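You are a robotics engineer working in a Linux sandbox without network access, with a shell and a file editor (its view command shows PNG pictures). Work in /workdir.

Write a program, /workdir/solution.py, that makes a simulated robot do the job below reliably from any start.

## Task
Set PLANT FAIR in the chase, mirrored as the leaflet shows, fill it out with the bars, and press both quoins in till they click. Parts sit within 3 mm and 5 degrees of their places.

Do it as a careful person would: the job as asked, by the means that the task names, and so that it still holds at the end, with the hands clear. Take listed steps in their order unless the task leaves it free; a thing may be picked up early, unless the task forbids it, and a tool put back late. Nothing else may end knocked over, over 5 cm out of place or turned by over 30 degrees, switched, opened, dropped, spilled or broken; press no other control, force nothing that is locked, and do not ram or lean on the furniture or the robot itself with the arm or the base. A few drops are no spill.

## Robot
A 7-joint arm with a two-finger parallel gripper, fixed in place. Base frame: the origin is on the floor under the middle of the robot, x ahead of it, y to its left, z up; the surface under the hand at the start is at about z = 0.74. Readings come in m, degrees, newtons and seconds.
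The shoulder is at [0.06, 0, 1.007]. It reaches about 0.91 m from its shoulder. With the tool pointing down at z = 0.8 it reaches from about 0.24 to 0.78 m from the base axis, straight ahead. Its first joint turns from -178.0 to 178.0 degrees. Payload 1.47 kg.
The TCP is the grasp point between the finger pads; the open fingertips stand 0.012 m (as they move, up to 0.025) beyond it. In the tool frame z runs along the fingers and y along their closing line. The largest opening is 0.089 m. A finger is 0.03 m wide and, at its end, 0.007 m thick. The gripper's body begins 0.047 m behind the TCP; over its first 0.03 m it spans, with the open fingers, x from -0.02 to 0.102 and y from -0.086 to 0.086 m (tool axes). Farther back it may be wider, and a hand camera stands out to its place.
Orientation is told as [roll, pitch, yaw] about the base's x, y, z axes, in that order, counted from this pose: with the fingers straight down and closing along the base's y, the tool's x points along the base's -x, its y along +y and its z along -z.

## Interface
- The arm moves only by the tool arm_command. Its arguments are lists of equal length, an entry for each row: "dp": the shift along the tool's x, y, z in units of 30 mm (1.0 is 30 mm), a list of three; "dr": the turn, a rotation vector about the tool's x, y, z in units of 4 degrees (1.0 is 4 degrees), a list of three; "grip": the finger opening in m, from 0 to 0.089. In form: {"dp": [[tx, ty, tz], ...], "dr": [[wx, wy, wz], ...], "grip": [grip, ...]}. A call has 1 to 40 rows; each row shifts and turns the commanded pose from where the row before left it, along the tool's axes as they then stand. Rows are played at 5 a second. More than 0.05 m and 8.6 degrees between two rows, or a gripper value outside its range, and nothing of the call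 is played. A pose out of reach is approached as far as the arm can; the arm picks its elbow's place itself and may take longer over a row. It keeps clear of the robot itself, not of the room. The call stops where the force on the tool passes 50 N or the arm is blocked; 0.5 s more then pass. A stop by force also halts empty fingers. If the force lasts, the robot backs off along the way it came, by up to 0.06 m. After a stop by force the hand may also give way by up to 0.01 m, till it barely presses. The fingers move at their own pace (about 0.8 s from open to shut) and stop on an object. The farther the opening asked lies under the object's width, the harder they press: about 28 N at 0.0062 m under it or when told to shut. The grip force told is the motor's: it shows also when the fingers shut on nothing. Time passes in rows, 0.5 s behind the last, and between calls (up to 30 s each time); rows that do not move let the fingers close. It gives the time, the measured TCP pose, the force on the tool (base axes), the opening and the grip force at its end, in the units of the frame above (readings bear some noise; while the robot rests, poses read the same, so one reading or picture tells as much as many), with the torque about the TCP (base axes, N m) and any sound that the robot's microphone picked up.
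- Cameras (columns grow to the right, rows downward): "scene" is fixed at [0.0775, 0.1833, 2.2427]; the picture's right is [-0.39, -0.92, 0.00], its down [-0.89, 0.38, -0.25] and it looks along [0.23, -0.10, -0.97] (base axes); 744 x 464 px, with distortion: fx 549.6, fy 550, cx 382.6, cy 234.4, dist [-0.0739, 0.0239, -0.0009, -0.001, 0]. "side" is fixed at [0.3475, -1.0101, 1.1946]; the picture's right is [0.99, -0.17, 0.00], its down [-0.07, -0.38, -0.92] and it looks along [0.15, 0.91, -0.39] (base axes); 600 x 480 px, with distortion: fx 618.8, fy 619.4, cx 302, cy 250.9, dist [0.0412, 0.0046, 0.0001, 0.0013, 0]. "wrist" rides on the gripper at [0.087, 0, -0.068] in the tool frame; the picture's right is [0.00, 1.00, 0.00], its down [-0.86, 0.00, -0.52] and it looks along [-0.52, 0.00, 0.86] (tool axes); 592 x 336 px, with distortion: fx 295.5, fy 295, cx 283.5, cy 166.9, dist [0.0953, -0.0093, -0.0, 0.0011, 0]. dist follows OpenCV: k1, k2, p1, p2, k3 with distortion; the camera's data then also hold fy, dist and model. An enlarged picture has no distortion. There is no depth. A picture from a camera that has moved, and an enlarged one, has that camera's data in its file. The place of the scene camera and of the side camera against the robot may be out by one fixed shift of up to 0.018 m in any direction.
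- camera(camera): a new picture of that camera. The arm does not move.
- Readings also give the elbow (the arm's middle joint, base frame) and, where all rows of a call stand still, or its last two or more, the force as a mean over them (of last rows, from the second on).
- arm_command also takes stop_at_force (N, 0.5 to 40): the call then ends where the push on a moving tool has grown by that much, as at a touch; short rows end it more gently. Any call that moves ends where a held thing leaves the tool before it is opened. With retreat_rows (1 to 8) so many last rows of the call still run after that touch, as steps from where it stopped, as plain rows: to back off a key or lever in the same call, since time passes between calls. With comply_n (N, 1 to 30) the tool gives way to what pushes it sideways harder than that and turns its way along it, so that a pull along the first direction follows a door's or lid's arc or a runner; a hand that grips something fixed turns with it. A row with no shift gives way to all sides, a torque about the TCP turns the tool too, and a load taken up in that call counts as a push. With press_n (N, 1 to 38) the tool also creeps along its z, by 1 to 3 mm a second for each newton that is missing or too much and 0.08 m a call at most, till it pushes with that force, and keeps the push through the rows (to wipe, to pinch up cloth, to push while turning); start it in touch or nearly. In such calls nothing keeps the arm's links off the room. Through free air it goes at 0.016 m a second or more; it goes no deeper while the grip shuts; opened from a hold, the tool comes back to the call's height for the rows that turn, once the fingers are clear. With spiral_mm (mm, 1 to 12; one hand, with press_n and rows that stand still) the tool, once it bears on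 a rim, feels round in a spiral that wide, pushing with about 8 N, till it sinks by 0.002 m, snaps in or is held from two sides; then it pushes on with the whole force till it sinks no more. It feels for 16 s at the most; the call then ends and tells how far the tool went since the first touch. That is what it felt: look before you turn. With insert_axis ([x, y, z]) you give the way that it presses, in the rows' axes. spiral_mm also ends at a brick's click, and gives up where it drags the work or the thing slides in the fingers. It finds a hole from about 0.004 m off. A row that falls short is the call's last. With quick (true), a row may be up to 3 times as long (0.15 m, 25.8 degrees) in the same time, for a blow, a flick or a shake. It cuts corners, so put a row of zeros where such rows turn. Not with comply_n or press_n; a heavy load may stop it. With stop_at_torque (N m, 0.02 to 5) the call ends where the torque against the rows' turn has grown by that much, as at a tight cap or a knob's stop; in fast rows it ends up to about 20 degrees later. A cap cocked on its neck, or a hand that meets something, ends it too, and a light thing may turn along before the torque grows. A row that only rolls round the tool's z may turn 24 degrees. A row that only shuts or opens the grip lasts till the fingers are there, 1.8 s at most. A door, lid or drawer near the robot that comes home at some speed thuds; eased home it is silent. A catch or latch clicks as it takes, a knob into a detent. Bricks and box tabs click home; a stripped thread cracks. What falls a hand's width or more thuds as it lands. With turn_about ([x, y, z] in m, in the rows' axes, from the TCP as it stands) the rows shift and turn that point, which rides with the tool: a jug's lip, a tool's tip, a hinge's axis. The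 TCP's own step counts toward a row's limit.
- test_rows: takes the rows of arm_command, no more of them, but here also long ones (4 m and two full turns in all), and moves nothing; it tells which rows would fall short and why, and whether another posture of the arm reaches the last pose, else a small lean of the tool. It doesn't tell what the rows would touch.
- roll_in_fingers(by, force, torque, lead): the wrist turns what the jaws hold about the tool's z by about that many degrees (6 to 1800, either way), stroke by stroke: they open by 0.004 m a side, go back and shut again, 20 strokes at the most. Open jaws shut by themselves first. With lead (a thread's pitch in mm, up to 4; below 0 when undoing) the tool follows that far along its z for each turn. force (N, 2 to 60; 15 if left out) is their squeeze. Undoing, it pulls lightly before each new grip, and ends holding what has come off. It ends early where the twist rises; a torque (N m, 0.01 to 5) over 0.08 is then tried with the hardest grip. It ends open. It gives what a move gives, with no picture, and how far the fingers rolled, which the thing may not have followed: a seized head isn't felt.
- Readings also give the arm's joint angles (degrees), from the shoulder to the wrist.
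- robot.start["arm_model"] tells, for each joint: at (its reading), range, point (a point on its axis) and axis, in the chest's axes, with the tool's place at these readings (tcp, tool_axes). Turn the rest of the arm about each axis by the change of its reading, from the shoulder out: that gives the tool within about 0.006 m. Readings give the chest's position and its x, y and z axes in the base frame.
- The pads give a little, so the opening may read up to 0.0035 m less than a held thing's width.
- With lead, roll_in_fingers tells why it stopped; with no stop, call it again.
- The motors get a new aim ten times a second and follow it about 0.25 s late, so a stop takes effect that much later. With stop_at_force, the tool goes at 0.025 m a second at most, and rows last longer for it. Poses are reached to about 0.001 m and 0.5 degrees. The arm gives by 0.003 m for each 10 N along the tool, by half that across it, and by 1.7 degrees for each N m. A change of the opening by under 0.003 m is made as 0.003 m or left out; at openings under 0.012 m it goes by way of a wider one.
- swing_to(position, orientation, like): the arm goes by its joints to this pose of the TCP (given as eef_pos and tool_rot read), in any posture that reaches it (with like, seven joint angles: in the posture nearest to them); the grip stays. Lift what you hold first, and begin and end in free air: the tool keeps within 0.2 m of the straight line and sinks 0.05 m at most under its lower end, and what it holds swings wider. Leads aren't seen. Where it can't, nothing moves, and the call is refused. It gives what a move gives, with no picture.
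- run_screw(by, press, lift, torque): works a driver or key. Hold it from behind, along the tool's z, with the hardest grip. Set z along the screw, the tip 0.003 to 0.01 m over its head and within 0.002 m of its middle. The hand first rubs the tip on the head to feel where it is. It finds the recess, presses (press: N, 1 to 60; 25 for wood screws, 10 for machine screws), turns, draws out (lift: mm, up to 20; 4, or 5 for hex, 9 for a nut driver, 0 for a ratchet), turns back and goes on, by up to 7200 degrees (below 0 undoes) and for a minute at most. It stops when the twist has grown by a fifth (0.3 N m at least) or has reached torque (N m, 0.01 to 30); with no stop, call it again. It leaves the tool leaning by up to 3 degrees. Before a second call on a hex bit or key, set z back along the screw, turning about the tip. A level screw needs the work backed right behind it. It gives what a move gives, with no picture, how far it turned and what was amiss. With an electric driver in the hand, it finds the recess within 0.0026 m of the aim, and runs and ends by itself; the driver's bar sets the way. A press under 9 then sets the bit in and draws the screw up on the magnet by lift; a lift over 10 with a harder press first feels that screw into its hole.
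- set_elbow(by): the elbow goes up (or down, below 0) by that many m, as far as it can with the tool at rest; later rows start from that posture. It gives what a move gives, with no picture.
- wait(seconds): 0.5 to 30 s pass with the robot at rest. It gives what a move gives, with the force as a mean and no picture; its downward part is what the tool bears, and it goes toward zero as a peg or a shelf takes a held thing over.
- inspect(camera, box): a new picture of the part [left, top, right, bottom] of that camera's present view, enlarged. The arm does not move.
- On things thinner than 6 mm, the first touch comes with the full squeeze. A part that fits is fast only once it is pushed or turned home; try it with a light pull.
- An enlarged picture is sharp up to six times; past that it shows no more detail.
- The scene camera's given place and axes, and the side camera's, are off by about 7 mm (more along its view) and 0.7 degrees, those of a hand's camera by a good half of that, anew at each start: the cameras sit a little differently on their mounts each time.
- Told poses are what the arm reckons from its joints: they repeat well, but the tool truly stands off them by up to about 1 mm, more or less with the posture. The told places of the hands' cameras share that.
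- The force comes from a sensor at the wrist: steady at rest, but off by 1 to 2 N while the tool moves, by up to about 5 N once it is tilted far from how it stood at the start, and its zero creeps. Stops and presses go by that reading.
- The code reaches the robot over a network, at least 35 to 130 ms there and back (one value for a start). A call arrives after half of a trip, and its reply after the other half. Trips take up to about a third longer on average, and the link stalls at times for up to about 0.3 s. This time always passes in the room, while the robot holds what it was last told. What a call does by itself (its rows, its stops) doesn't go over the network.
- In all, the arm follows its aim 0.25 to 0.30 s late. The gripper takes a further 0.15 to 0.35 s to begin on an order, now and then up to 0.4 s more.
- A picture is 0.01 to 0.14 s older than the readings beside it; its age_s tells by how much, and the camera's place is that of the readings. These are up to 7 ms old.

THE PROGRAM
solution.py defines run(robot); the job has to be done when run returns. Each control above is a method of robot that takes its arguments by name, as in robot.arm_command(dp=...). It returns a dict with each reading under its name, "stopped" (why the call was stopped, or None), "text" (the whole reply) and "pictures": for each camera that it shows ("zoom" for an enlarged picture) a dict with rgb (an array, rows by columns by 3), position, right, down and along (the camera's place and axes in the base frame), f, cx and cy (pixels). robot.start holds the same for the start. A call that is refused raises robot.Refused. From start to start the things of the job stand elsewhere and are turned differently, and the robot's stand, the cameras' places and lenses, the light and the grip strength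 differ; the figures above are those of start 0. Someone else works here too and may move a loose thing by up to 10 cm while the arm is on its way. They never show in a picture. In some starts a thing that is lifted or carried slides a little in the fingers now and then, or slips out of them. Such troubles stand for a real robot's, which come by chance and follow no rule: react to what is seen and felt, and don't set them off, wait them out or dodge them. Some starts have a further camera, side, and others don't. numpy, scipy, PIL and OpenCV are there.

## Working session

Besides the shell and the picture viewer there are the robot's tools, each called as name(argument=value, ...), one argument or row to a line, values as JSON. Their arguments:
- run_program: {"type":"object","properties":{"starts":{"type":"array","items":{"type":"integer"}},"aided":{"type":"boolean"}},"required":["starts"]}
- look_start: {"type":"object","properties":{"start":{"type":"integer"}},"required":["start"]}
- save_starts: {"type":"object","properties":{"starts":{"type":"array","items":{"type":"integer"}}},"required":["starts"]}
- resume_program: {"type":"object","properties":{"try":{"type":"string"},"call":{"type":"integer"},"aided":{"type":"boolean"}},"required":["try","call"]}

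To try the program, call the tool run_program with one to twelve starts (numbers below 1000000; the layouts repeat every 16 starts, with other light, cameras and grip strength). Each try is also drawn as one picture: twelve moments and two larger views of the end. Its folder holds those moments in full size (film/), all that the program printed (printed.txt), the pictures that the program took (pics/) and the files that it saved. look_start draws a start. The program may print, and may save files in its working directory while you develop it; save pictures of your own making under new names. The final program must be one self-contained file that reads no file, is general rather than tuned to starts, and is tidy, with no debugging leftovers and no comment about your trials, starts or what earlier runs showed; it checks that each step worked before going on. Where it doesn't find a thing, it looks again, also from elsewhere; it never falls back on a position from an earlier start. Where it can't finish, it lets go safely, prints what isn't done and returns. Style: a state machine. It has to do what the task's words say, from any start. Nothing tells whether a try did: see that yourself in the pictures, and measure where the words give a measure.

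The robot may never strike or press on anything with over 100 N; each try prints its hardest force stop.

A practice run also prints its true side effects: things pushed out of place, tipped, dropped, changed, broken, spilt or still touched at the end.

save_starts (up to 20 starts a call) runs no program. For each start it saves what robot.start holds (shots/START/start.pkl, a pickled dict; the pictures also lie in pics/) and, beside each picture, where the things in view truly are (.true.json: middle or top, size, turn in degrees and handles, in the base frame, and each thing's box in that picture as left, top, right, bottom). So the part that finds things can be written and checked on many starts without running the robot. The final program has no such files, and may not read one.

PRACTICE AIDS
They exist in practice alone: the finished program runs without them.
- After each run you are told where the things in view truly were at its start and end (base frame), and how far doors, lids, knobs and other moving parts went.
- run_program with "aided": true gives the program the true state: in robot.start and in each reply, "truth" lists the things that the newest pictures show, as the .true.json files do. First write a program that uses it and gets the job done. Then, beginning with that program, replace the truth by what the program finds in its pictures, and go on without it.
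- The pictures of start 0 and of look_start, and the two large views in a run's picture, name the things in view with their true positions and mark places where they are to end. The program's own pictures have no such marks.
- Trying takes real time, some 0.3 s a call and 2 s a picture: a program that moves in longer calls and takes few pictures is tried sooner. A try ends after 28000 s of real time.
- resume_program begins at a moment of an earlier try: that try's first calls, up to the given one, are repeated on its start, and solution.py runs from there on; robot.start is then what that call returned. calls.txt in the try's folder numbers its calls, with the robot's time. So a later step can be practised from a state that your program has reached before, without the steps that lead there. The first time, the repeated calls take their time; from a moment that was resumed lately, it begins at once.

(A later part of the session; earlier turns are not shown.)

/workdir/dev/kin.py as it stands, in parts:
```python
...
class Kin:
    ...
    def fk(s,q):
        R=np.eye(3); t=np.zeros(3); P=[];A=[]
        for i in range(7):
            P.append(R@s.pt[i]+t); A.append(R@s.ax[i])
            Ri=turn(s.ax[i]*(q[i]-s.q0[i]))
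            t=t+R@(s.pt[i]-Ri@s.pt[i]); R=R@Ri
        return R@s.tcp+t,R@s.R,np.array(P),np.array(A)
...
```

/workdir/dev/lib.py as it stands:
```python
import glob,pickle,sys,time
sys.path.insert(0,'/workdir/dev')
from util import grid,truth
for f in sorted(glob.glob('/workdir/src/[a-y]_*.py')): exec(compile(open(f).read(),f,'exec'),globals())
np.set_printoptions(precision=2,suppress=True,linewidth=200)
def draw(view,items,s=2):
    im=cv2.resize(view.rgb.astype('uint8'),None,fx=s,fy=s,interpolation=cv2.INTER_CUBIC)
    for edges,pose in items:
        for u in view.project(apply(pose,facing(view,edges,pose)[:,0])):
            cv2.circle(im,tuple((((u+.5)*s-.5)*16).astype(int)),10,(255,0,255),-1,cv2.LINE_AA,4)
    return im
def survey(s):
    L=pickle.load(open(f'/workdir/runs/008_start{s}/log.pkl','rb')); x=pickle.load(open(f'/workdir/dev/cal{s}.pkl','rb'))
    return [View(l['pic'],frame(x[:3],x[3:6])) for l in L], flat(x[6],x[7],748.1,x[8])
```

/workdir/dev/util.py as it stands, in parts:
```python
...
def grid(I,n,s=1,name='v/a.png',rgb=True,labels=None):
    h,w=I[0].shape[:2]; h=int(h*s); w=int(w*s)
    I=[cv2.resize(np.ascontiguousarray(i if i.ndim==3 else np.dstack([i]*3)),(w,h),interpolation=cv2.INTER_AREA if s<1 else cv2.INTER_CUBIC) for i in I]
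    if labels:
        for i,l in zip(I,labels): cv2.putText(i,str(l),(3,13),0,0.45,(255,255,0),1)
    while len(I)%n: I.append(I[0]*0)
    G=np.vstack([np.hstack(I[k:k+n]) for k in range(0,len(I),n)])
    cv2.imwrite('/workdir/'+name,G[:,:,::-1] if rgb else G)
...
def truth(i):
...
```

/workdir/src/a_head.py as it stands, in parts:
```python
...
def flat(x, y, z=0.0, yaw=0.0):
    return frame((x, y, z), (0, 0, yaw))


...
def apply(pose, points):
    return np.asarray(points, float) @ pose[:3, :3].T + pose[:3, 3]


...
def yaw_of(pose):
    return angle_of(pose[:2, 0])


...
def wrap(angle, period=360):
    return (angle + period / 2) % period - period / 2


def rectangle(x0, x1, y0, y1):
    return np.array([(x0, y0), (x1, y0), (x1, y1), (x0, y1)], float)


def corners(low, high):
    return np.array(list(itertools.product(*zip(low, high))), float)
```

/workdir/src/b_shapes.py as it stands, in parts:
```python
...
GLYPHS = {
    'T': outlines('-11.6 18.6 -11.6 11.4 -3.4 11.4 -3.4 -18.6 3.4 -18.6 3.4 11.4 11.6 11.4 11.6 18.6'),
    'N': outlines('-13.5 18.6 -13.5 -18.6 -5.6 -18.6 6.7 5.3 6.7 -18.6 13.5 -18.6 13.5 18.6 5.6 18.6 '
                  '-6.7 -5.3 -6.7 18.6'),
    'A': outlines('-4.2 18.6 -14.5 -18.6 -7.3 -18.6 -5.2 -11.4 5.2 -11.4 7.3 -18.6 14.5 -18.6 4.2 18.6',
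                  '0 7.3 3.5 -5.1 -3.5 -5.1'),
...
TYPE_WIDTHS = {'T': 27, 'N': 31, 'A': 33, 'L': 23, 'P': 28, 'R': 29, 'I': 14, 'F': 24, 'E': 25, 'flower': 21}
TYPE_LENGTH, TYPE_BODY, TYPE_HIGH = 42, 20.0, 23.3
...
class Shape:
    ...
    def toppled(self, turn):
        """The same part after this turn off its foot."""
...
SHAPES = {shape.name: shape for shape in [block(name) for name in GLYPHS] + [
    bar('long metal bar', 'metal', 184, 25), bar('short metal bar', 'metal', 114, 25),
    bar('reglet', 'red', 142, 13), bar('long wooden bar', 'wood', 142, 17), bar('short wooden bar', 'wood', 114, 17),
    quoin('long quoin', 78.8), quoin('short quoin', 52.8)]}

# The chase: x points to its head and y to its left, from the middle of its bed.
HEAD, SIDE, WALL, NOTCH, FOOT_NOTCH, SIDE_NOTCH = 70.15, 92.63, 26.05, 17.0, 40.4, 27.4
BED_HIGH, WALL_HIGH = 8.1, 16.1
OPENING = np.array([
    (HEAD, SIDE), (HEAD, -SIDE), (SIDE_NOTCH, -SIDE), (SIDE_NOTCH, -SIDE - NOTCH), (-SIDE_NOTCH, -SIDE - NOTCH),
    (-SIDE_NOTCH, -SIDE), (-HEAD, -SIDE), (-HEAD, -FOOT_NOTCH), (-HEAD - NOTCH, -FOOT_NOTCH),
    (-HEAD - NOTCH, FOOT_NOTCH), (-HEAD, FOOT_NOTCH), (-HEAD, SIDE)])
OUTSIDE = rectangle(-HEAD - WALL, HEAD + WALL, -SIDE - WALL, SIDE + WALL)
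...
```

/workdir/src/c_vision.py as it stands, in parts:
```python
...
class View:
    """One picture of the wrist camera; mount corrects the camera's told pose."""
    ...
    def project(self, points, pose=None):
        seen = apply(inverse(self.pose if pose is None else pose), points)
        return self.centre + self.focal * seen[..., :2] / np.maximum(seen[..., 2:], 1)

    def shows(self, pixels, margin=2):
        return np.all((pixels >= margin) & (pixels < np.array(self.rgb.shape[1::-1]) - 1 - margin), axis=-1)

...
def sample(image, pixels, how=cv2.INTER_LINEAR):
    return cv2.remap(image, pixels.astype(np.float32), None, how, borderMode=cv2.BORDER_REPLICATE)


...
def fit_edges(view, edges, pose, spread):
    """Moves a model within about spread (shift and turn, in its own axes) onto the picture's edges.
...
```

View /workdir/v/a.png

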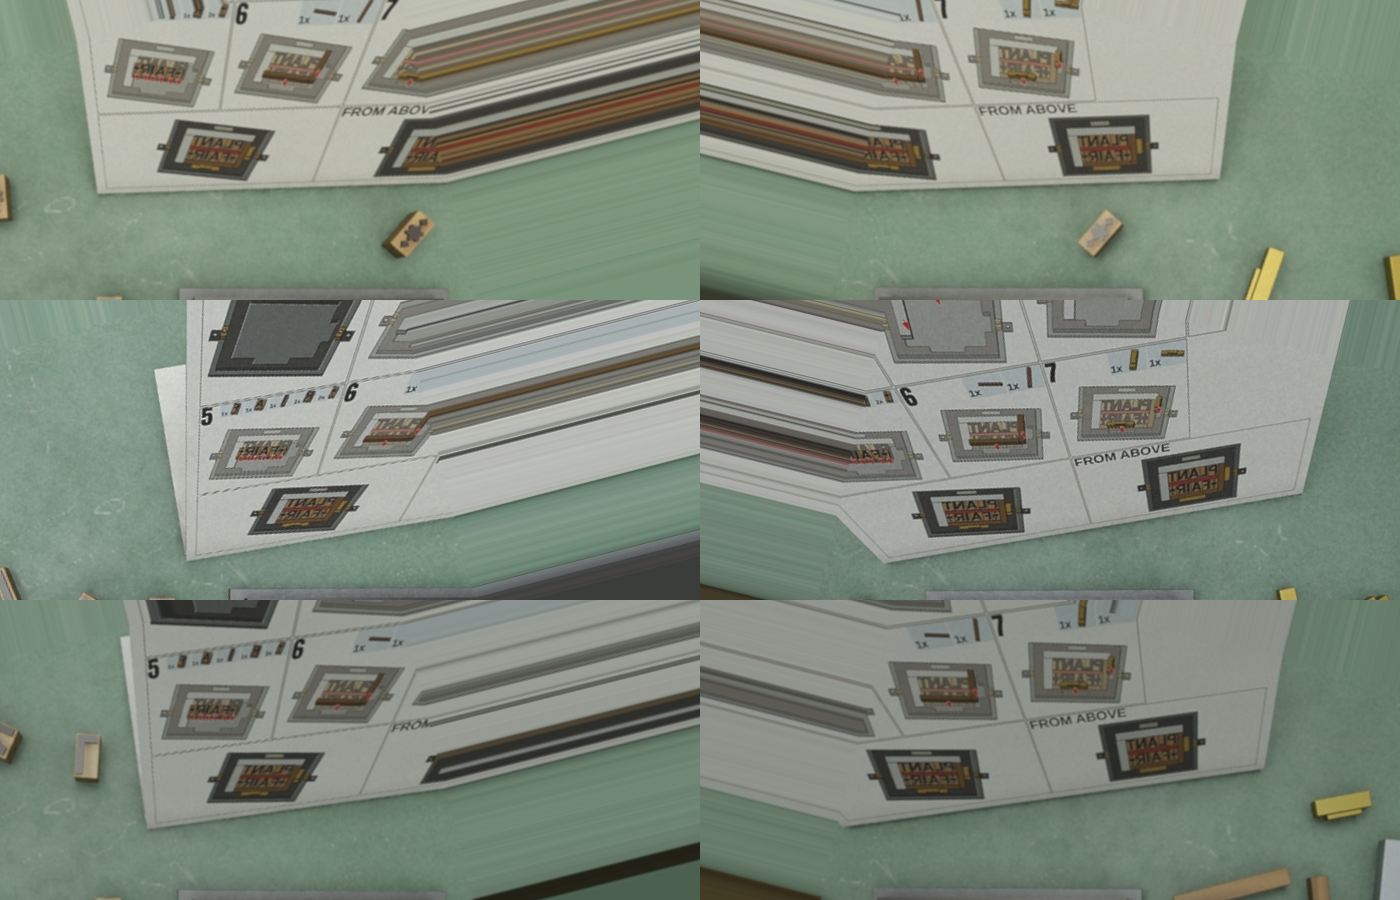

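View /workdir/v/b.png

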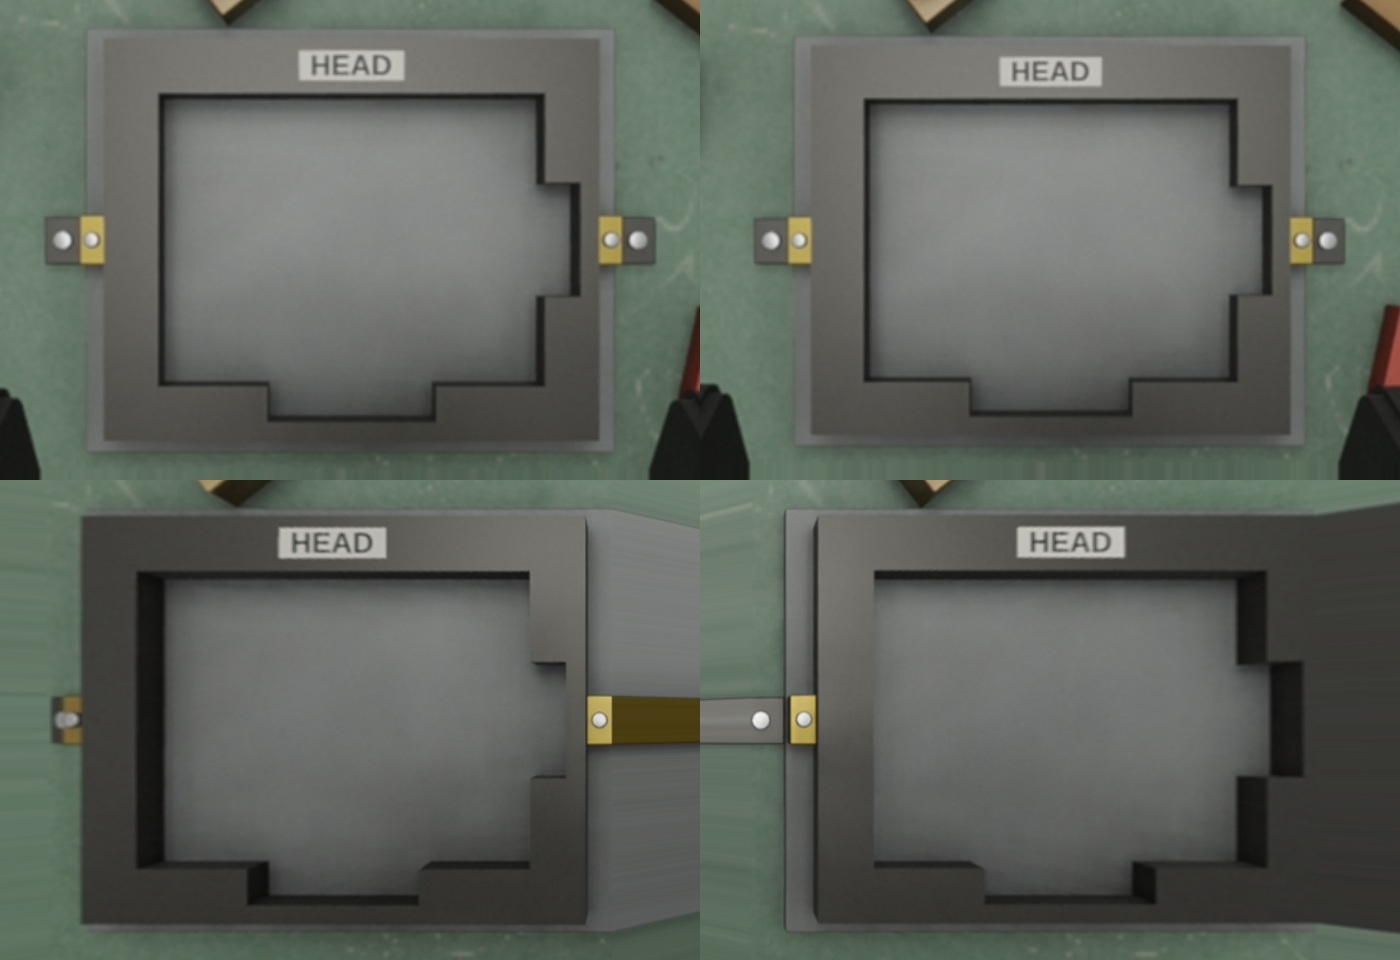

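```bash
cd /workdir
cat > /tmp/a.py <<'E'
import sys; sys.path.insert(0,'dev')
from kin import *; import pickle
S=pickle.load(open('shots/0/start.pkl','rb')); k=Kin(S)
print(S.keys()); print(S['text'][:900]); print(S['arm_model']['range'])
p,R,P,A=k.fk(np.zeros(7)); print(np.round(p,4),np.round(R,3)); print(np.round(P,4)); print(np.round(A,3))
for s in range(16):
    S=pickle.load(open(f'shots/{s}/start.pkl','rb')); w=S['pictures']['wrist']; print(s,S['eef_pos'],S['tool_rot'],S['chest position'],w['rgb'].shape,w['f'],w['cx'],w['cy'],S['joint angles'])
E
python3 /tmp/a.py; head -c 1500 runs/007_start1/printed.txt; grep -h -o "stop[^'\"]*['\"]" runs/00[2-7]*/printed.txt | sort | uniq -c | head; grep -h "reach" runs/00*/printed.txt | head -3; head -5 runs/007_start1/calls.txt
```

```text
dict_keys(['stopped', 'text', 'time', 'eef_pos', 'tool_rot', 'force', 'moment', 'gripper_width', 'finger_force', 'joint angles', 'elbow', 'chest position', 'chest axes', 'pictures', 'arm_model'])
time: 0.0
eef_pos: [0.4072, 0.1057, 1.076]
tool_rot: [0.1, 0.0, -0.1]
force: [0.0, 0.0, 0.0]
moment: [0.0, 0.0, 0.0]
gripper_width: 0.0889
finger_force: 0.0
joint angles: [79.8, -36.7, -45.3, 119.8, -25.1, 88.0, -138.3]
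elbow: [0.071, -0.15, 1.2639]
chest position: [0.0002, 0.0001, 1.0071]
chest axes: [[1.0, -0.0002, 0.0], [0.0002, 1.0, 0.0], [0.0, 0.0, 1.0]]
[[-175.0, 175.0], [-116.0, 118.0], [-175.0, 175.0], [-3.0, 181.0], [-175.0, 175.0], [-95.0, 178.0], [-175.0, 175.0]]
[-0.0407 -0.      1.8893] [[-1.     0.001 -0.001]
 [-0.001 -1.     0.001]
 [-0.001  0.001  1.   ]]
[[ 6.0200e-02  1.0000e-04  1.0071e+00]
 [ 6.0200e-02  1.0000e-04  1.0071e+00]
 [ 6.0200e-02  1.0000e-04  1.3001e+00]
 [ 1.1270e-01  1.0000e-04  1.3001e+00]
 [ 3.5300e-02  0.0000e+00  1.6425e+00]
 [ 3.5300e-02  0.0000e+00  1.6425e+00]
 [-4.0700e-02  0.0000e+00  1.7395e+00]]
[[ 0.  0.  1.]
 [ 0.  1.  0.]
 [ 0. -0.  1.]
 [-0.  1.  0.]
 [ 0. -0.  1.]
 [ 0.  1.  0.]
 [ 0. -0.  1.]]
0 [0.4072, 0.1057, 1.076] [0.1, 0.0, -0.1] [0.0002, 0.0001, 1.0071] (336, 592, 3) 295.5 283.5 166.9 [79.8, -36.7, -45.3, 119.8, -25.1, 88.0, -138.3]
1 [0.4353, 0.0929, 1.0733] [0.0, 0.0, -0.1] [0.0001, -0.0003, 1.0068] (336, 592, 3) 295.5 283.5 166.9 [88.1, -38.2, -53.4, 115.9, -29.8, 89.3, -138.2]
2 [0.4578, -0.2419, 1.0805] [0.0, 0.0, 0.0] [0.0001, 0.0, 1.0071] (336, 592, 3) 295.5 283.5 166.9 [-31.0, -2.6, -0.2, 101.3, 0.0, 81.3, 148.7]
3 [0.4558, -0.079, 1.0886] [0.1, 0.1, -0.1] [0.0, -0.0001, 1.0069] (336, 592, 3) 295.5 283.5 166.9 [-98.1, -43.6, 58.4, 109.2, 36.2, 96.0, 135.9]
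4 [0.4679, -0.0242, 0.9865] [0.0, 0.0, 0.1] [-0.0001, 0.0002, 1.0072] (336, 592, 3) 295.5 283.5 166.9 [77.8, -40.2, -65.6, 124.3, -37.0, 77.8, -152.6]
5 [0.4043, -0.3005, 1.0433] [0.0, 0.0, 0.0] [-0.0002, 0.0001, 1.0071] (336, 592, 3) 295.5 283.5 166.9 [-36.9, -4.4, -4.1, 109.3, -0.3, 75.1, 139.1]
6 [0.4301, 0.146, 1.0305] [0.0, 0.0, -0.1] [0.0001, 0.0, 1.007] (336, 592, 3) 295.5 283.5 166.9 [94.1, -34.9, -57.1, 121.0, -29.1, 81.0, -132.6]
7 [0.4715, 0.0073, 0.9871] [0.0, 0.0, 0.0] [-0.0, 0.0001, 1.0071] (336, 592, 3) 295.5 283.5 166.9 [83.0, -39.8, -66.3, 123.7, -36.8, 77.8, -148.3]
8 [0.4241, 0.1134, 1.0351] [-0.1, 0.0, -0.1] [0.0002, -0.0002, 1.007] (336, 592, 3) 295.5 283.5 166.9 [89.9, -39.9, -54.5, 122.8, -31.7, 84.2, -133.6]
9 [0.4105, 0.133, 1.0465] [-0.1, 0.1, 0.0] [-0.0001, 0.0001, 1.0071] (336, 592, 3) 295.5 283.5 166.9 [71.6, -28.3, -40.7, 123.3, -18.3, 79.5, -142.0]
10 [0.3936, 0.1758, 1.0737] [0.0, -0.1, 0.0] [-0.0, 0.0, 1.0069] (336, 592, 3) 295.5 283.5 166.9 [74.8, -26.1, -37.0, 118.7, -15.5, 82.9, -137.4]
11 [0.4527, -0.0984, 1.0129] [0.0, 0.0, 0.0] [0.0, 0.0, 1.007] (336, 592, 3) 295.5 283.5 166.9 [-99.7, -47.3, 63.2, 120.8, 41.1, 86.4, 130.5]
12 [0.3861, -0.2403, 1.0626] [0.0, 0.0, 0.1] [-0.0001, 0.0001, 1.007] (336, 592, 3) 295.5 283.5 166.9 [-38.9, -14.4, 2.3, 116.3, 0.6, 78.2, 143.1]
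13 [0.4356, 0.2122, 1.024] [0.0, 0.0, -0.1] [-0.0, 0.0, 1.0071] (336, 592, 3) 295.5 283.5 166.9 [46.7, -9.4, -15.9, 117.3, -2.7, 71.8, -148.1]
14 [0.5302, 0.0196, 1.0071] [0.0, -0.1, 0.0] [0.0, -0.0001, 1.0071] (336, 592, 3) 295.5 283.5 166.9 [103.2, -44.4, -77.1, 108.5, -43.2, 85.5, -144.9]
15 [0.3628, -0.3718, 1.0501] [0.0, 0.0, 0.0] [0.0002, 0.0001, 1.0069] (336, 592, 3) 295.5 283.5 166.9 [-49.0, 0.0, -1.8, 103.3, 0.0, 76.7, 129.1]
swing 3.5 [0.4506, 0.0001, 0.9997] [0.1, 0.2, 179.8] F [0.3, 0.2, 0.3] M [-0.04, 0.03, 0.0] w 0.0889 0.2 q [0.5, -16.5, -0.5, 128.5, -0.2, 67.8, 0.3] None []
go [ 0.3434 -0.0343  0.9539] 5.7 [0.3433, -0.0341, 0.9539] [0.0, 30.9, 173.3] F [0.0, 0.2, 0.4] M [-0.02, 0.02, -0.02] w 0.0889 0.1 q [-5.1, -69.6, -2.5, 177.5, -3.7, 41.2, 2.2] None [('mean force', [-0.39, 0.29, 0.17])]
go [ 0.4112 -0.0425  0.9061] 7.9 [0.4111, -0.0426, 0.9063] [-0.1, 5.1, 173.3] F [0.3, 0.3, 0.2] M [-0.05, 0.03, 0.0] w 0.0889 0.1 q [-3.1, -21.8, -3.9, 150.4, -1.8, 46.3, 1.1] None [('mean force', [0.39, 0.28, 0.06])]
go [ 0.5256 -0.5015  0.9539] 11.8 [0.526, -0.5011, 0.9538] [0.1, 31.0, 133.0] F [0.1, 0.6, 0.2] M [-0.06, 0.02, -0.04] w 0.0889 0.1 q [-28.3, 25.1, -20.9, 100.2, 17.6, 25.9, -11.8] None [('mean force', [0.18, 0.31, 0.21])]
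go [ 0.5021 -0.4762  0.8901] 13.6 [0.5024, -0.4763, 0.8901] [-0.3, 45.0, 132.7] F [0.2, 0.8, 0.1] M [-0.08, 0.02, -0.07] w 0.0889 0.1 q [-49.6, 24.6, 8.4, 120.1, 31.8, -11.2, -30.1] None [('mean force', [0.0, 1.06, 0.33])]
go [ 0.465  -0.1635  0.9539] 16.9 [0.4648, -0.1637, 0.9538] [-0.1, 30.9, 158.0] F [-0.2, 0.4, 0.0] M [-0.05, -0.03, -0.03] w 0.0889 0.0 q [-24.2, -22.1, 2.5, 154.1, 3.1, 17.1, -2.4] None [('mean force', [-0.28, 0.55, 0.1])]
go [ 0.5282 -0.189   0.9061] 19.1 [0.5282, -0.1891, 0.9063] [0.2, 5.0, 158.1] F [0.2, 0.3, -0.2] M [-0.04, 0.03, -0.01] w 0.0889 0.1 q [-25.3, 7.1, 3.5, 120.2, -0.8, 47.7, 0.5] None [('mean force', [0.37, 0.23, -0.34])]
go [ 0.6641 -      4 stopped in row 12'
      4 stopped in row 12: the force on the tool changed by as much as was asked; the commanded pose now lies on the row'
      2 stopped in row 13'
      2 stopped in row 13: the force on the tool changed by as much as was asked; the commanded pose now lies on the row'
      2 stopped in row 16'
      2 stopped in row 16: the force on the tool changed by as much as was asked; the commanded pose now lies on the row'
      1 stopped in row 17'
      1 stopped in row 17: the force on the tool changed by as much as was asked; the commanded pose now lies on the row'
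      1 stopped in row 18'
      1 stopped in row 18: the force on the tool changed by as much as was asked; the commanded pose now lies on the row'
out of reach, approached as far as the arm can: row 11 (row 11: joint 7 at its end (1 is at the shoulder); short by 0.015 m and 0.0 degrees)
['stopped', 'text', 'time', 'eef_pos', 'tool_rot', 'force', 'moment', 'gripper_width', 'finger_force', 'joint angles', 'elbow', 'out of reach, approached as far as the arm can', "joints allow a turn about the tool's z of", 'chest position', 'chest axes', 'truth', 'pictures'] []
go [ 0.7097 -0.3306  0.8446] 44.3 [0.6975, -0.3357, 0.8452] [-0.5, 0.1, 89.9] F [0.2, 0.4, 0.4] M [-0.06, 0.02, 0.0] w 0.0889 0.0 q [-26.6, 75.5, -8.4, 17.2, 8.2, 87.0, 61.0] None [('out of reach, approached as far as the arm can', 'row 1 (row 1: the arm is stretched; short by 0.004 m and 8.0 degrees)')]
1 3.5 s swing_to
2 5.7 s arm_command
3 5.7 s inspect
4 7.9 s arm_command
5 8.0 s inspect
```

```bash
cd /workdir && cat >> src/c_vision.py <<'E'
@dataclass(eq=False)
class Part:
    shape: Shape
    pose: np.ndarray

    def footprint(self, margin=0.0):
        (x0, y0, _), (x1, y1, _) = self.shape.extent + [[-margin], [margin]]
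        return apply(self.pose, np.c_[rectangle(x0, x1, y0, y1), np.zeros(4)])

    def top(self):
        return apply(self.pose, corners(*self.shape.extent))[:, 2].max()

    def distance(self, point):
        return np.linalg.norm(self.pose[:2, 3] - point[:2])


# Maps of the table have one cell for each square millimetre; rows run along x, columns along y.
MAP_CORNER, MAP_SIZE = np.array([150, -750]), (900, 1500)


def paint(image, polygon, value):
    cells = (np.asarray(polygon)[:, :2] - MAP_CORNER)[:, ::-1]
    cv2.fillPoly(image, [np.rint(cells * 16).astype(np.int32)], value, shift=4)


def morph(mask, operation, size):
    return cv2.morphologyEx(mask.astype(np.uint8), operation, cv2.getStructuringElement(cv2.MORPH_ELLIPSE, (size, size)))


def patches(mask, least):
    """The middle, length, width and yaw of each patch in a map."""
    for contour in cv2.findContours(mask.astype(np.uint8), cv2.RETR_EXTERNAL, cv2.CHAIN_APPROX_SIMPLE)[0]:
        if cv2.contourArea(contour) >= least:
            middle, (a, b), yaw = cv2.minAreaRect(contour[:, 0, ::-1] + MAP_CORNER.astype(np.int32))
            yield (np.array(middle), a, b, yaw) if a >= b else (np.array(middle), b, a, yaw + 90)


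def tint_of(rgb):
    return np.log((rgb[..., ::2] + 4) / (rgb[..., 1:2] + 4))


def colour_masks(rgb, grey):
    """Sorts pixels by colour; grey is the tint that this camera gives to a grey thing."""
    red, blue = np.moveaxis(tint_of(rgb) - grey, -1, 0)
    depth, hue = np.hypot(red, blue), np.degrees(np.arctan2(-blue, red))
    table = (red < -0.045) & (red + blue < -0.11)
    return {'table': table, 'metal': ~table & (depth < 0.1), 'red': (depth > 0.2) & (np.abs(hue) < 30),
            'wood': (depth > 0.12) & (hue >= 30) & (hue < 70), 'brass': (depth > 0.2) & (hue >= 70) & (hue < 105)}


def type_template(name):
    """Where the top of a block shows wood, with a rim of 2 mm around it."""
    fine, size = 4, np.array([TYPE_LENGTH, TYPE_WIDTHS[name]]) + 4
    image = np.zeros(size * fine, np.float32)
    image[2 * fine:-2 * fine, 2 * fine:-2 * fine] = 1
    cv2.fillPoly(image, [np.rint((outline * (-1, 1) + size[::-1] / 2) * fine - 0.5).astype(np.int32)
                         for outline in GLYPHS[name]], 0)
    return cv2.GaussianBlur(cv2.resize(image, tuple(size[::-1]), interpolation=cv2.INTER_AREA), (0, 0), 0.7)


TEMPLATES = {name: type_template(name) for name in GLYPHS}


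def read_type(warmth, around):
    """For each letter: how well it matches in a picture of red less blue that is centred on around, and where."""
    for name, template in TEMPLATES.items():
        match = cv2.matchTemplate(warmth, template, cv2.TM_CCOEFF_NORMED)
        cell = np.unravel_index(match.argmax(), match.shape)
        yield match[cell], Part(SHAPES[name], around @ flat(*(cell - (np.array(match.shape) - 1) / 2)))


def square(half, z=0.0):
    steps = np.arange(-half, half + 1.0)
    return np.stack(np.meshgrid(steps, steps, z, indexing='ij'), axis=-1)[:, :, 0]


class Survey:
    """The table as these views show it from above, at the height of the parts' tops."""

    def __init__(self, views, table, grey=None):
        self.views, self.table = views, table
        cells = np.moveaxis(np.indices(MAP_SIZE, np.float32), 0, -1) + MAP_CORNER
        points = np.dstack([cells, np.full(MAP_SIZE, table + TYPE_BODY)])
        self.rgb = np.zeros(MAP_SIZE + (3,), np.float32)
        nearest, layers = np.full(MAP_SIZE, np.inf), []
        for view in views:
            pixels = view.project(points)
            seen, rgb = view.shows(pixels), sample(view.rgb, pixels)
            distance = np.where(seen, np.linalg.norm(cells - view.pose[:2, 3], axis=-1), np.inf)
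            self.rgb[distance < nearest] = rgb[distance < nearest]
            nearest = np.minimum(nearest, distance)
            layers.append((seen, cv2.blur(rgb, (3, 3))[seen]))
        self.seen = np.isfinite(nearest)
        self.grey = np.median(tint_of(self.rgb[self.seen]), axis=0) + 0.12 if grey is None else grey
        covered = self.seen.copy()
        for seen, rgb in layers:
            covered[seen] &= ~colour_masks(rgb, self.grey)['table']
        self.covered = morph(morph(covered, cv2.MORPH_CLOSE, 3), cv2.MORPH_OPEN, 5)

    def find_chase(self):
        """Roughly where the chase is, or None."""
        depth = cv2.distanceTransform(morph(self.covered, cv2.MORPH_CLOSE, 7), cv2.DIST_L2, 5)
        for middle, length, width, yaw in patches(depth > 60, 4000):
            if abs(length + 120 - np.ptp(PLATE[:, 1])) < 30 and abs(width + 120 - np.ptp(PLATE[:, 0])) < 30:
                return flat(*middle, self.table + BED_HIGH, wrap(yaw + 90, 180))
        return None

    def settle(self, shape, pose, spread):
        """Fits a part in the view that shows it best; returns the score and the part."""
        def rank(view):
            whole = view.shows(view.project(apply(pose, corners(*shape.extent))), 6).mean()
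            return whole, -np.linalg.norm(view.pose[:2, 3] - pose[:2, 3])
        pose, score = fit_edges(max(self.views, key=rank), shape.edges, pose, spread)
        return score, Part(shape, pose)

    def find_parts(self, chase):
        """The parts that lie on the table."""
        free = self.covered.copy()
        for outline in (PLATE, CLAMPS):
            paint(free, apply(chase, np.c_[outline + 3 * np.sign(outline), np.zeros(4)]), 0)
        masks = colour_masks(cv2.blur(self.rgb, (3, 3)), self.grey)
        parts = self.find_type(morph(masks['wood'] & free, cv2.MORPH_CLOSE, 15) & free)
        for part in parts:
            paint(free, part.footprint(3), 0)
        for colour in ('wood', 'metal', 'red', 'brass'):
            mask = morph(morph(masks[colour] & free, cv2.MORPH_CLOSE, 3), cv2.MORPH_OPEN, 7)
            for middle, length, width, yaw in patches(mask, 400):
                fits = [self.settle(shape, flat(*middle, self.table, yaw + turn), (3, 3, 0, 0, 0, 2))
                        for shape in RESTING if shape.colour == colour and shape.name not in GLYPHS
                        and abs(shape.size[0] + 3 - length) < 13 and width < 45
                        for turn in ((0,) if shape.two_way else (0, 180))]
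                DEBUG.append((colour,middle.round(),round(length),round(width),[round(float(f[0]),2) for f in fits]))
                score, part = max(fits, key=lambda fit: fit[0], default=(0, None))
                if score > 0.45:
                    parts.append(part)
        return parts

    def find_type(self, wood):
        warmth = self.rgb[..., 0] * np.exp(-self.grey[0]) - self.rgb[..., 2] * np.exp(-self.grey[1])
        matches = []
        for middle, length, _, _ in patches(wood, 250):
            if length < 250:
                for yaw in range(0, 360, 5):
                    around = flat(*middle, self.table, yaw)
                    cells = apply(around, square(max(length // 2 + 8, 30)))[..., :2] - MAP_CORNER
                    matches += read_type(sample(warmth, cells[..., ::-1]), around)
        parts = []
        for match, part in sorted(matches, key=lambda found: -found[0]):
            if match > 0.6 and all(other.distance(part.pose[:, 3]) > 22 for other in parts):
                score, part = self.settle(part.shape, part.pose, (1, 1, 0, 0, 0, 2))
                DEBUG.append((part.shape.name,part.pose[:2,3].round(),round(float(match),2),round(float(score),2),round(float(max([m for m,p in matches if p.distance(part.pose[:,3])<20 and p.shape is not part.shape],default=0)),2)))
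                if score > 0.4:
                    parts.append(part)
        return parts

    def fixtures(self, chase, parts):
        """A map of how high all but the parts stands over the table."""
        rest = self.covered.copy()
        for outline in [apply(chase, np.c_[o + 8 * np.sign(o), np.zeros(4)]) for o in (PLATE, CLAMPS)] + \
                [part.footprint(12) for part in parts]:
            paint(rest, outline, 0)
        rest = morph(rest, cv2.MORPH_OPEN, 7)
        heights = np.where(rest | ~self.seen, 40, 0).astype(np.float32)
        light = self.rgb.mean(axis=-1)
        count, labels, stats, _ = cv2.connectedComponentsWithStats(rest)
        for k in range(1, count):
            card = labels == k
            if stats[k, cv2.CC_STAT_AREA] > 15000 and np.median(light[card]) > 0.9 * np.median(light[self.seen]):
                ramp = cv2.dilate(LEAFLET_SLOPE * np.cumsum(card, axis=0, dtype=np.float32), np.ones((1, 81)))
                heights = np.where(np.maximum.accumulate(card, axis=0), ramp + 10, heights)
        for outline, height in ((PLATE, BED_HIGH), (CLAMPS, BED_HIGH + WALL_HIGH),
                                (OUTSIDE, BED_HIGH + WALL_HIGH), (OPENING, BED_HIGH)):
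            paint(heights, apply(chase, np.c_[outline, np.zeros(len(outline))]), height)
        return heights


E
python3 - <<'E'
p='/workdir/src/b_shapes.py'; s=open(p).read()
s=s.replace("""# The chase: x""","""RESTING = list(SHAPES.values()) + [SHAPES[name].toppled((-90, 0, 0)) for name in ('long quoin', 'short quoin')]

# The chase: x""")
s=s.replace("""LABEL =""","""PLATE, CLAMPS = rectangle(-105, 105, -131, 131), rectangle(-12, 12, -152, 152)
LABEL =""")
s=s.rstrip('\n')+"\nLEAFLET_SLOPE = 1.75\n\n\n"
open(p,'w').write(s)
E
echo "DEBUG=[]" >> dev/lib.py
cat > /tmp/a.py <<'E'
exec(open('/workdir/dev/lib.py').read())
out=[]
for s in range(8):
    V,ch=survey(s); DEBUG.clear()
    for v in V[:7]: v.rgb=v.rgb[:305]
    t=time.time()
    L=pickle.load(open(f'/workdir/runs/008_start{s}/log.pkl','rb'))
    V0=[View(l['pic'],np.eye(4)) for l in L[:7]]
    for v in V0: v.rgb=v.rgb[:305]
    S0=Survey(V0,740); c=S0.find_chase(); print(s,'chase',c[:2,3]-ch[:2,3],yaw_of(c))
    S=Survey(V[:7],740,S0.grey); t1=time.time(); P=S.find_parts(ch); H=S.fixtures(ch,P); print(len(P),t1-t,time.time()-t1)
    if s in (0,5): print(DEBUG)
    print(' min match',min(d[2] for d in DEBUG if d[0] in GLYPHS),'min margin',min(d[2]-d[4] for d in DEBUG if d[0] in GLYPHS),'min edge',min(d[3] for d in DEBUG if d[0] in GLYPHS),[d[4] for d in DEBUG if d[0] not in GLYPHS])
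    for e in truth(s):
        c=np.array(e['centre'])*1000; p=min(P,key=lambda p:p.distance(c))
        nm=e['name'].replace('wood type ','').replace(' block','').replace(' ornament','').replace('red ','')
        if p.distance(c)>1.5 or nm!=p.shape.name.lower() or abs(wrap(yaw_of(p.pose)-e['yaw'],90))>1.5: print('  BAD',e['name'],c,e['yaw'],p.shape.name,p.pose[:2,3],yaw_of(p.pose))
    im=S.rgb.astype('uint8'); im[...,2]=np.where(H>0,np.clip(H*2+100,0,255),im[...,2])
    for p in P: cv2.polylines(im,[np.rint((p.footprint()[:,:2]-MAP_CORNER)[:,::-1]).astype('int32')],True,(255,0,255),1)
    out.append(im[::-1,::-1])
grid(out,2,0.55)
E
python3 /tmp/a.py
```

```text
Traceback (most recent call last):
  File "/tmp/a.py", line 10, in <module>
    S0=Survey(V0,740); c=S0.find_chase(); print(s,'chase',c[:2,3]-ch[:2,3],yaw_of(c))
                                                          ~^^^^^^
TypeError: 'NoneType' object is not subscriptable
```

```bash
cd /workdir && cat > /tmp/b.py <<'E'
exec(open('/workdir/dev/lib.py').read())
L=pickle.load(open(f'/workdir/runs/008_start0/log.pkl','rb'))
V0=[View(l['pic'],np.eye(4)) for l in L[:7]]
for v in V0: v.rgb=v.rgb[:305]
S0=Survey(V0,740); print(S0.grey)
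depth = cv2.distanceTransform(morph(S0.covered, cv2.MORPH_CLOSE, 7), cv2.DIST_L2, 5)
print(list(patches(depth>60,1000)))
grid([S0.rgb.astype('uint8')[::-1,::-1],S0.covered[::-1,::-1]*255],2,0.5)
E
python3 /tmp/b.py
```

```text
[-0.03 -0.04]
[(array([917.65,  -2.67]), 325.68988037109375, 86.0312271118164, 92.1722469329834), (array([585.74,  -9.51]), 148.20172119140625, 52.67418670654297, 93.8916757106781), (array([ 524., -721.]), 145.99996948242188, 57.99999237060547, 0.0), (array([522.5, 712.5]), 177.0, 73.0, -0.0)]
```

View /workdir/v/a.png

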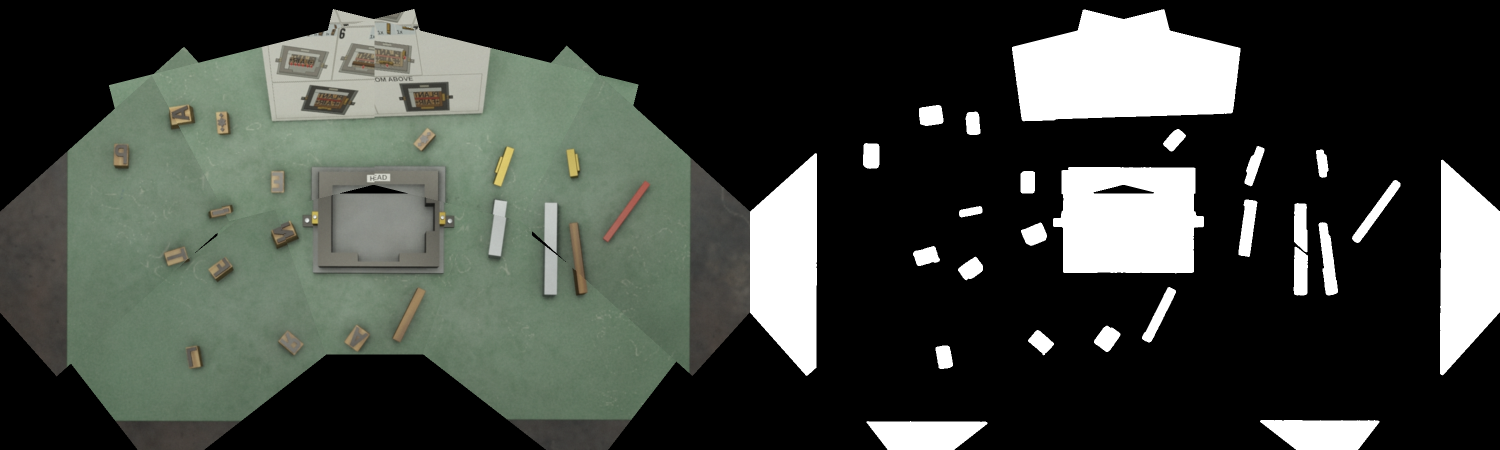

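```bash
cd /workdir && sed -i 's/:305/:324/g' /tmp/a.py && python3 /tmp/a.py
```

```text
0 chase [3.19 2.93] 0.0
23 1.471780776977539 6.813270568847656
[('T', array([536., 393.]), 0.93, 0.83, 0.73), ('A', array([369.,  32.]), 0.93, 0.81, 0.65), ('E', array([683., 190.]), 0.91, 0.64, 0.75), ('R', array([362., 164.]), 0.89, 0.6, 0.71), ('flower', array([ 765., -102.]), 0.89, 0.71, 0.56), ('flower', array([799., 299.]), 0.87, 0.77, 0.58), ('F', array([509., 303.]), 0.86, 0.8, 0.71), ('P', array([736., 502.]), 0.85, 0.73, 0.63), ('A', array([815., 383.]), 0.84, 0.8, 0.63), ('L', array([333., 356.]), 0.83, 0.75, 0.6), ('I', array([623., 303.]), 0.79, 0.77, 0.51), ('L', array([ 572., -470.]), 0.74, 0.26, 0.63), ('N', array([578., 177.]), 0.73, 0.77, 0.55), ('L', array([ 572., -470.]), 0.72, 0.26, 0.63), ('L', array([ 671., -532.]), 0.72, 0.24, 0.61), ('L', array([ 572., -471.]), 0.72, 0.24, 0.63), ('L', array([ 671., -532.]), 0.72, 0.24, 0.61), ('L', array([ 671., -533.]), 0.71, 0.24, 0.61), ('L', array([ 571., -471.]), 0.69, 0.24, 0.63), ('L', array([ 571., -470.]), 0.68, 0.23, 0.63), ('L', array([ 670., -533.]), 0.68, 0.17, 0.61), ('L', array([ 671., -533.]), 0.68, 0.24, 0.61), ('L', array([ 826., -101.]), 0.65, 0.33, 0.57), ('L', array([ 829., -100.]), 0.64, 0.42, 0.57), ('L', array([ 571., -470.]), 0.64, 0.22, 0.63), ('L', array([ 670., -534.]), 0.64, 0.21, 0.61), ('L', array([ 670., -531.]), 0.64, 0.12, 0.61), ('L', array([ 571., -471.]), 0.64, 0.21, 0.63), ('L', array([828., 105.]), 0.63, 0.37, 0.59), ('L', array([828., 105.]), 0.63, 0.37, 0.59), ('L', array([926.,  33.]), 0.63, 0.36, 0.56), ('F', array([ 577., -463.]), 0.63, 0.21, 0.74), ('L', array([926.,  33.]), 0.63, 0.37, 0.56), ('L', array([ 585., -395.]), 0.63, 0.29, 0.56), ('L', array([828., 100.]), 0.63, 0.37,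 0.59), ('L', array([ 584., -396.]), 0.63, 0.23, 0.56), ('L', array([830., 106.]), 0.62, 0.39, 0.59), ('F', array([ 577., -463.]), 0.62, 0.21, 0.74), ('L', array([ 471., -419.]), 0.62, 0.23, 0.54), ('L', array([927.,  33.]), 0.62, 0.34, 0.56), ('L', array([845., 111.]), 0.62, 0.45, 0.59), ('L', array([ 585., -395.]), 0.62, 0.29, 0.56), ('L', array([ 470., -417.]), 0.61, 0.22, 0.54), ('F', array([ 665., -541.]), 0.61, 0.23, 0.72), ('F', array([ 577., -463.]), 0.61, 0.21, 0.74), ('L', array([ 585., -397.]), 0.61, 0.23, 0.56), ('L', array([926.,  33.]), 0.61, 0.37, 0.56), ('L', array([ 585., -395.]), 0.61, 0.29, 0.56), ('L', array([ 472., -419.]), 0.61, 0.33, 0.54), ('L', array([829., 100.]), 0.61, 0.37, 0.59), ('L', array([ 672., -534.]), 0.6, 0.14, 0.61), ('L', array([ 585., -395.]), 0.6, 0.28, 0.56), ('L', array([ 468., -417.]), 0.6, 0.22, 0.54), ('L', array([909., -17.]), 0.6, 0.36, 0.56), ('L', array([850.,  65.]), 0.6, 0.46, 0.56), ('L', array([916., -58.]), 0.6, 0.44, 0.53), ('F', array([ 665., -541.]), 0.6, 0.23, 0.72), ('F', array([ 665., -541.]), 0.6, 0.23, 0.72), ('wood', array([923., 141.]), 48, 17, []), ('wood', array([919., -25.]), 37, 18, []), ('wood', array([915.,  20.]), 45, 15, []), ('wood', array([ 851., -116.]), 68, 32, []), ('wood', array([829.,  82.]), 37, 18, []), ('wood', array([ 526., -406.]), 144, 23, [0.69]), ('wood', array([415., -71.]), 114, 17, [0.8]), ('metal', array([916.,  -7.]), 452, 214, []), ('metal', array([ 586., -245.]), 115, 24, [0.79]), ('metal', array([ 545., -352.]), 186, 28, [0.72]), ('metal', array([ 508., -689.]), 425, 122, []), ('metal', array([512., 678.]), 451, 141, []), ('metal', array([178., 456.]), 89, 57, []), ('metal', array([178., 320.]), 163, 56, []), ('metal', array([ 178., -372.]), 265, 56, []), ('red', array([ 620.,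 -502.]), 143, 15, [0.85]), ('brass', array([ 717., -395.]), 54, 19, [0.54, 0.64, 0.83]), ('brass', array([ 712., -259.]), 82, 19, [0.52, 0.56, 0.74])]
 min match 0.6 min margin -0.13 min edge 0.12 [[], [], [], [], [], [0.69], [0.8], [], [0.79], [0.72], [], [], [], [], [], [0.85], [0.54, 0.64, 0.83], [0.52, 0.56, 0.74]]
  BAD long metal bar [ 545. -350.  749.] -1.0 long metal bar [ 546.43 -351.68] 179.1293380465076
  BAD red reglet [ 620. -501.  749.] 144.0 reglet [ 621.52 -502.6 ] 143.95779154382973
  BAD short wooden bar [414. -71. 749.] 154.0 short wooden bar [415.51 -71.24] 153.49177135425543
  BAD wood type n block [576. 177. 752.] 23.0 N [578.19 176.99] -66.30880475602356
  BAD wood type a block [813. 383. 752.] 9.0 A [815.11 382.95] 98.12484362390224
  BAD wood type p block [734. 501. 752.] -91.0 P [735.78 501.7 ] -0.026922255434770233
  BAD flower ornament [ 763. -101.  752.] -131.0 flower [ 764.68 -102.03] -41.21101399048877
  BAD flower ornament [797. 299. 752.] -85.0 flower [799.07 299.25] 3.9571126982136313
1 chase [ 0.13 -7.48] -0.5161666870117188
24 1.355259656906128 5.978128433227539
 min match 0.6 min margin 0.030000000000000027 min edge 0.15 [[], [0.43], [0.82], [0.69], [], [0.98], [0.95], [], [], [], [], [], [0.81], [0.54, 0.69, 0.86], [0.51, 0.54, 0.68]]
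2 chase [-2.63 -2.36] -1.8476104736328125
23 1.3371307849884033 4.563592433929443
 min match 0.6 min margin 0.010000000000000009 min edge 0.23 [[], [], [0.79], [0.85], [], [0.84], [0.85], [], [], [], [], [], [0.77], [0.61, 0.69, 0.76], [0.56, 0.82, 0.54]]
  BAD wood type i block [711. 291. 752.] -68.0 I [710.06 289.8 ] 21.582964604942433
3 chase [ 1.16 -0.96] 0.0
22 1.4176366329193115 5.228975057601929
 min match 0.6 min margin 0.010000000000000009 min edge 0.15 [[], [], [], [], [0.84], [], [], [], [0.8], [], [0.94], [], [], [], [], [0.73], [0.56, 0.74, 0.55], [0.59, 0.78, 0.6]]
  BAD long metal bar [ 436. -226.  749.] -14.0 long metal bar [ 435.82 -223.92] 166.34839777354256
  BAD short metal bar [ 581. -143.  749.] 0.0 short metal bar [ 579.85 -140.72] 0.11795540239774385
  BAD short wooden bar [517. -89. 749.] 17.0 L [ 481.22 -100.75] 16.32651293875899
  BAD long wooden bar [ 617. -190.  749.] 2.0 long wooden bar [ 616.03 -188.82] 1.843681208164719
  BAD wood type l block [431. 155. 752.] 83.0 L [430.26 156.8 ] 172.35959226813378
  BAD wood type a block [426. 224. 752.] -75.0 A [424.6  224.97] 14.632668910942895
  BAD wood type f block [774.  86. 752.] -8.0 F [773.96  86.86] 79.65950454817471
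4 chase [ 5.18 -3.38] 0.0
21 1.3305325508117676 5.562166690826416
 min match 0.6 min margin -0.10999999999999999 min edge 0.26 [[], [], [], [], [0.84], [0.76], [], [0.73], [0.99], [], [], [], [], [0.76], [0.56, 0.52, 0.73], [0.57, 0.62, 0.73]]
  BAD wood type r block [646. 370. 752.] 117.0 R [647.24 370.72] -151.18917280033924
  BAD wood type i block [559. 213. 752.] -146.0 I [559.95 215.36] 124.63023414210191
  BAD wood type f block [790. 283. 752.] -95.0 F [788.67 283.81] -5.441264721441622
5 chase [ 4.46 -2.26] 0.0
20 1.2462701797485352 5.341495990753174
[('A', array([524., 448.]), 0.95, 0.8, 0.66), ('I', array([402.,  64.]), 0.93, 0.77, 0.49), ('E', array([681., 191.]), 0.93, 0.7, 0.77), ('A', array([ 459., -103.]), 0.9, 0.78, 0.63), ('flower', array([828., 370.]), 0.89, 0.81, 0.55), ('flower', array([628., 366.]), 0.86, 0.72, 0.59), ('L', array([839., 211.]), 0.86, 0.67, 0.62), ('R', array([662., 243.]), 0.86, 0.68, 0.7), ('F', array([477., 187.]), 0.84, 0.68, 0.71), ('P', array([482., 375.]), 0.84, 0.77, 0.63), ('N', array([858., 303.]), 0.83, 0.69, 0.52), ('T', array([557., 189.]), 0.76, 0.7, 0.69), ('L', array([ 827., -143.]), 0.64, 0.38, 0.54), ('L', array([ 823., -143.]), 0.64, 0.32, 0.54), ('L', array([803.,  58.]), 0.63, 0.37, 0.55), ('L', array([ 828., -147.]), 0.63, 0.38, 0.54), ('L', array([803.,  58.]), 0.63, 0.37, 0.55), ('L', array([ 827., -143.]), 0.63, 0.39, 0.54), ('L', array([825.,  12.]), 0.62, 0.39, 0.53), ('L', array([803.,  58.]), 0.62, 0.36, 0.55), ('L', array([827.,  16.]), 0.62, 0.4, 0.53), ('L', array([820.,  62.]), 0.62, 0.4, 0.57), ('L', array([ 825., -142.]), 0.61, 0.29, 0.54), ('L', array([899., -68.]), 0.61, 0.33, 0.54), ('L', array([898., -68.]), 0.61, 0.33, 0.54), ('L', array([901., -67.]), 0.61, 0.32, 0.55), ('L', array([900., -76.]),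 0.61, 0.37, 0.55), ('L', array([ 827., -150.]), 0.61, 0.31, 0.54), ('L', array([ 839., -182.]), 0.61, 0.32, 0.55), ('L', array([900., -76.]), 0.6, 0.37, 0.55), ('L', array([ 725., -270.]), 0.6, 0.23, 0.57), ('L', array([ 726., -270.]), 0.6, 0.22, 0.57), ('L', array([902., -67.]), 0.6, 0.34, 0.55), ('L', array([ 839., -182.]), 0.6, 0.32, 0.55), ('L', array([ 837., -179.]), 0.6, 0.29, 0.55), ('wood', array([916., -84.]), 55, 32, []), ('wood', array([885.,  88.]), 47, 16, []), ('wood', array([ 842., -162.]), 68, 35, []), ('wood', array([814.,  26.]), 51, 31, []), ('wood', array([ 710., -229.]), 111, 17, [0.76]), ('wood', array([ 653., -322.]), 141, 16, [0.75]), ('metal', array([919., -51.]), 448, 242, []), ('metal', array([ 667., -381.]), 183, 22, [0.72]), ('metal', array([ 527., -271.]), 114, 26, [0.85]), ('metal', array([ 504., -688.]), 428, 125, []), ('metal', array([511., 678.]), 464, 141, []), ('metal', array([177., 374.]), 275, 56, []), ('metal', array([ 177., -366.]), 268, 54, []), ('red', array([ 470., -169.]), 143, 13, [0.78]), ('brass', array([ 791., -338.]), 51, 24, [0.55, 0.81, 0.55]), ('brass', array([ 488., -471.]), 82, 24, [0.5, 0.66, 0.86])]
 min match 0.6 min margin 0.030000000000000027 min edge 0.22 [[], [], [], [], [0.76], [0.75], [], [0.72], [0.85], [], [], [], [], [0.78], [0.55, 0.81, 0.55], [0.5, 0.66, 0.86]]
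  BAD flower ornament [629. 366. 752.] -17.0 flower [628.   366.21] -108.94272885871094
  BAD flower ornament [826. 370. 752.] -39.0 flower [827.76 370.27] 50.901021010466835
6 chase [-2.48 -3.34] 0.0
24 1.2620160579681396 6.319088935852051
 min match 0.6 min margin 0.020000000000000018 min edge 0.25 [[], [], [0.8], [0.85], [], [0.77], [0.71], [], [], [], [], [], [0.88], [0.54, 0.79, 0.55], [0.47, 0.65, 0.85]]
  BAD wood type i block [508. 335. 752.] -151.0 L [503.04 331.02] 118.06066207427028
7 chase [-2.7   1.21] 0.5305013060569763
22 1.3412551879882812 6.777468681335449
 min match 0.6 min margin 0.030000000000000027 min edge 0.18 [[], [], [], [0.71], [0.77], [], [0.99], [0.71], [], [], [], [], [], [0.85], [0.6, 0.68, 0.9], [0.48, 0.84, 0.62]]
  BAD short metal bar [ 516. -201.  749.] -92.0 short metal bar [ 515.85 -199.15] 88.16655638326607
  BAD wood type a block [468. 176. 752.] 81.0 A [469.34 177.41] 171.05786746498669
  BAD flower ornament [620. 190. 752.] -79.0 flower [618.45 190.6 ] 12.124699182997817
  BAD wood type r block [538. 243. 752.] -84.0 R [538.72 245.1 ] 7.393131937700416
  BAD wood type a block [778. 396. 752.] -106.0 A [779.61 397.4 ] -15.49372978012686
```

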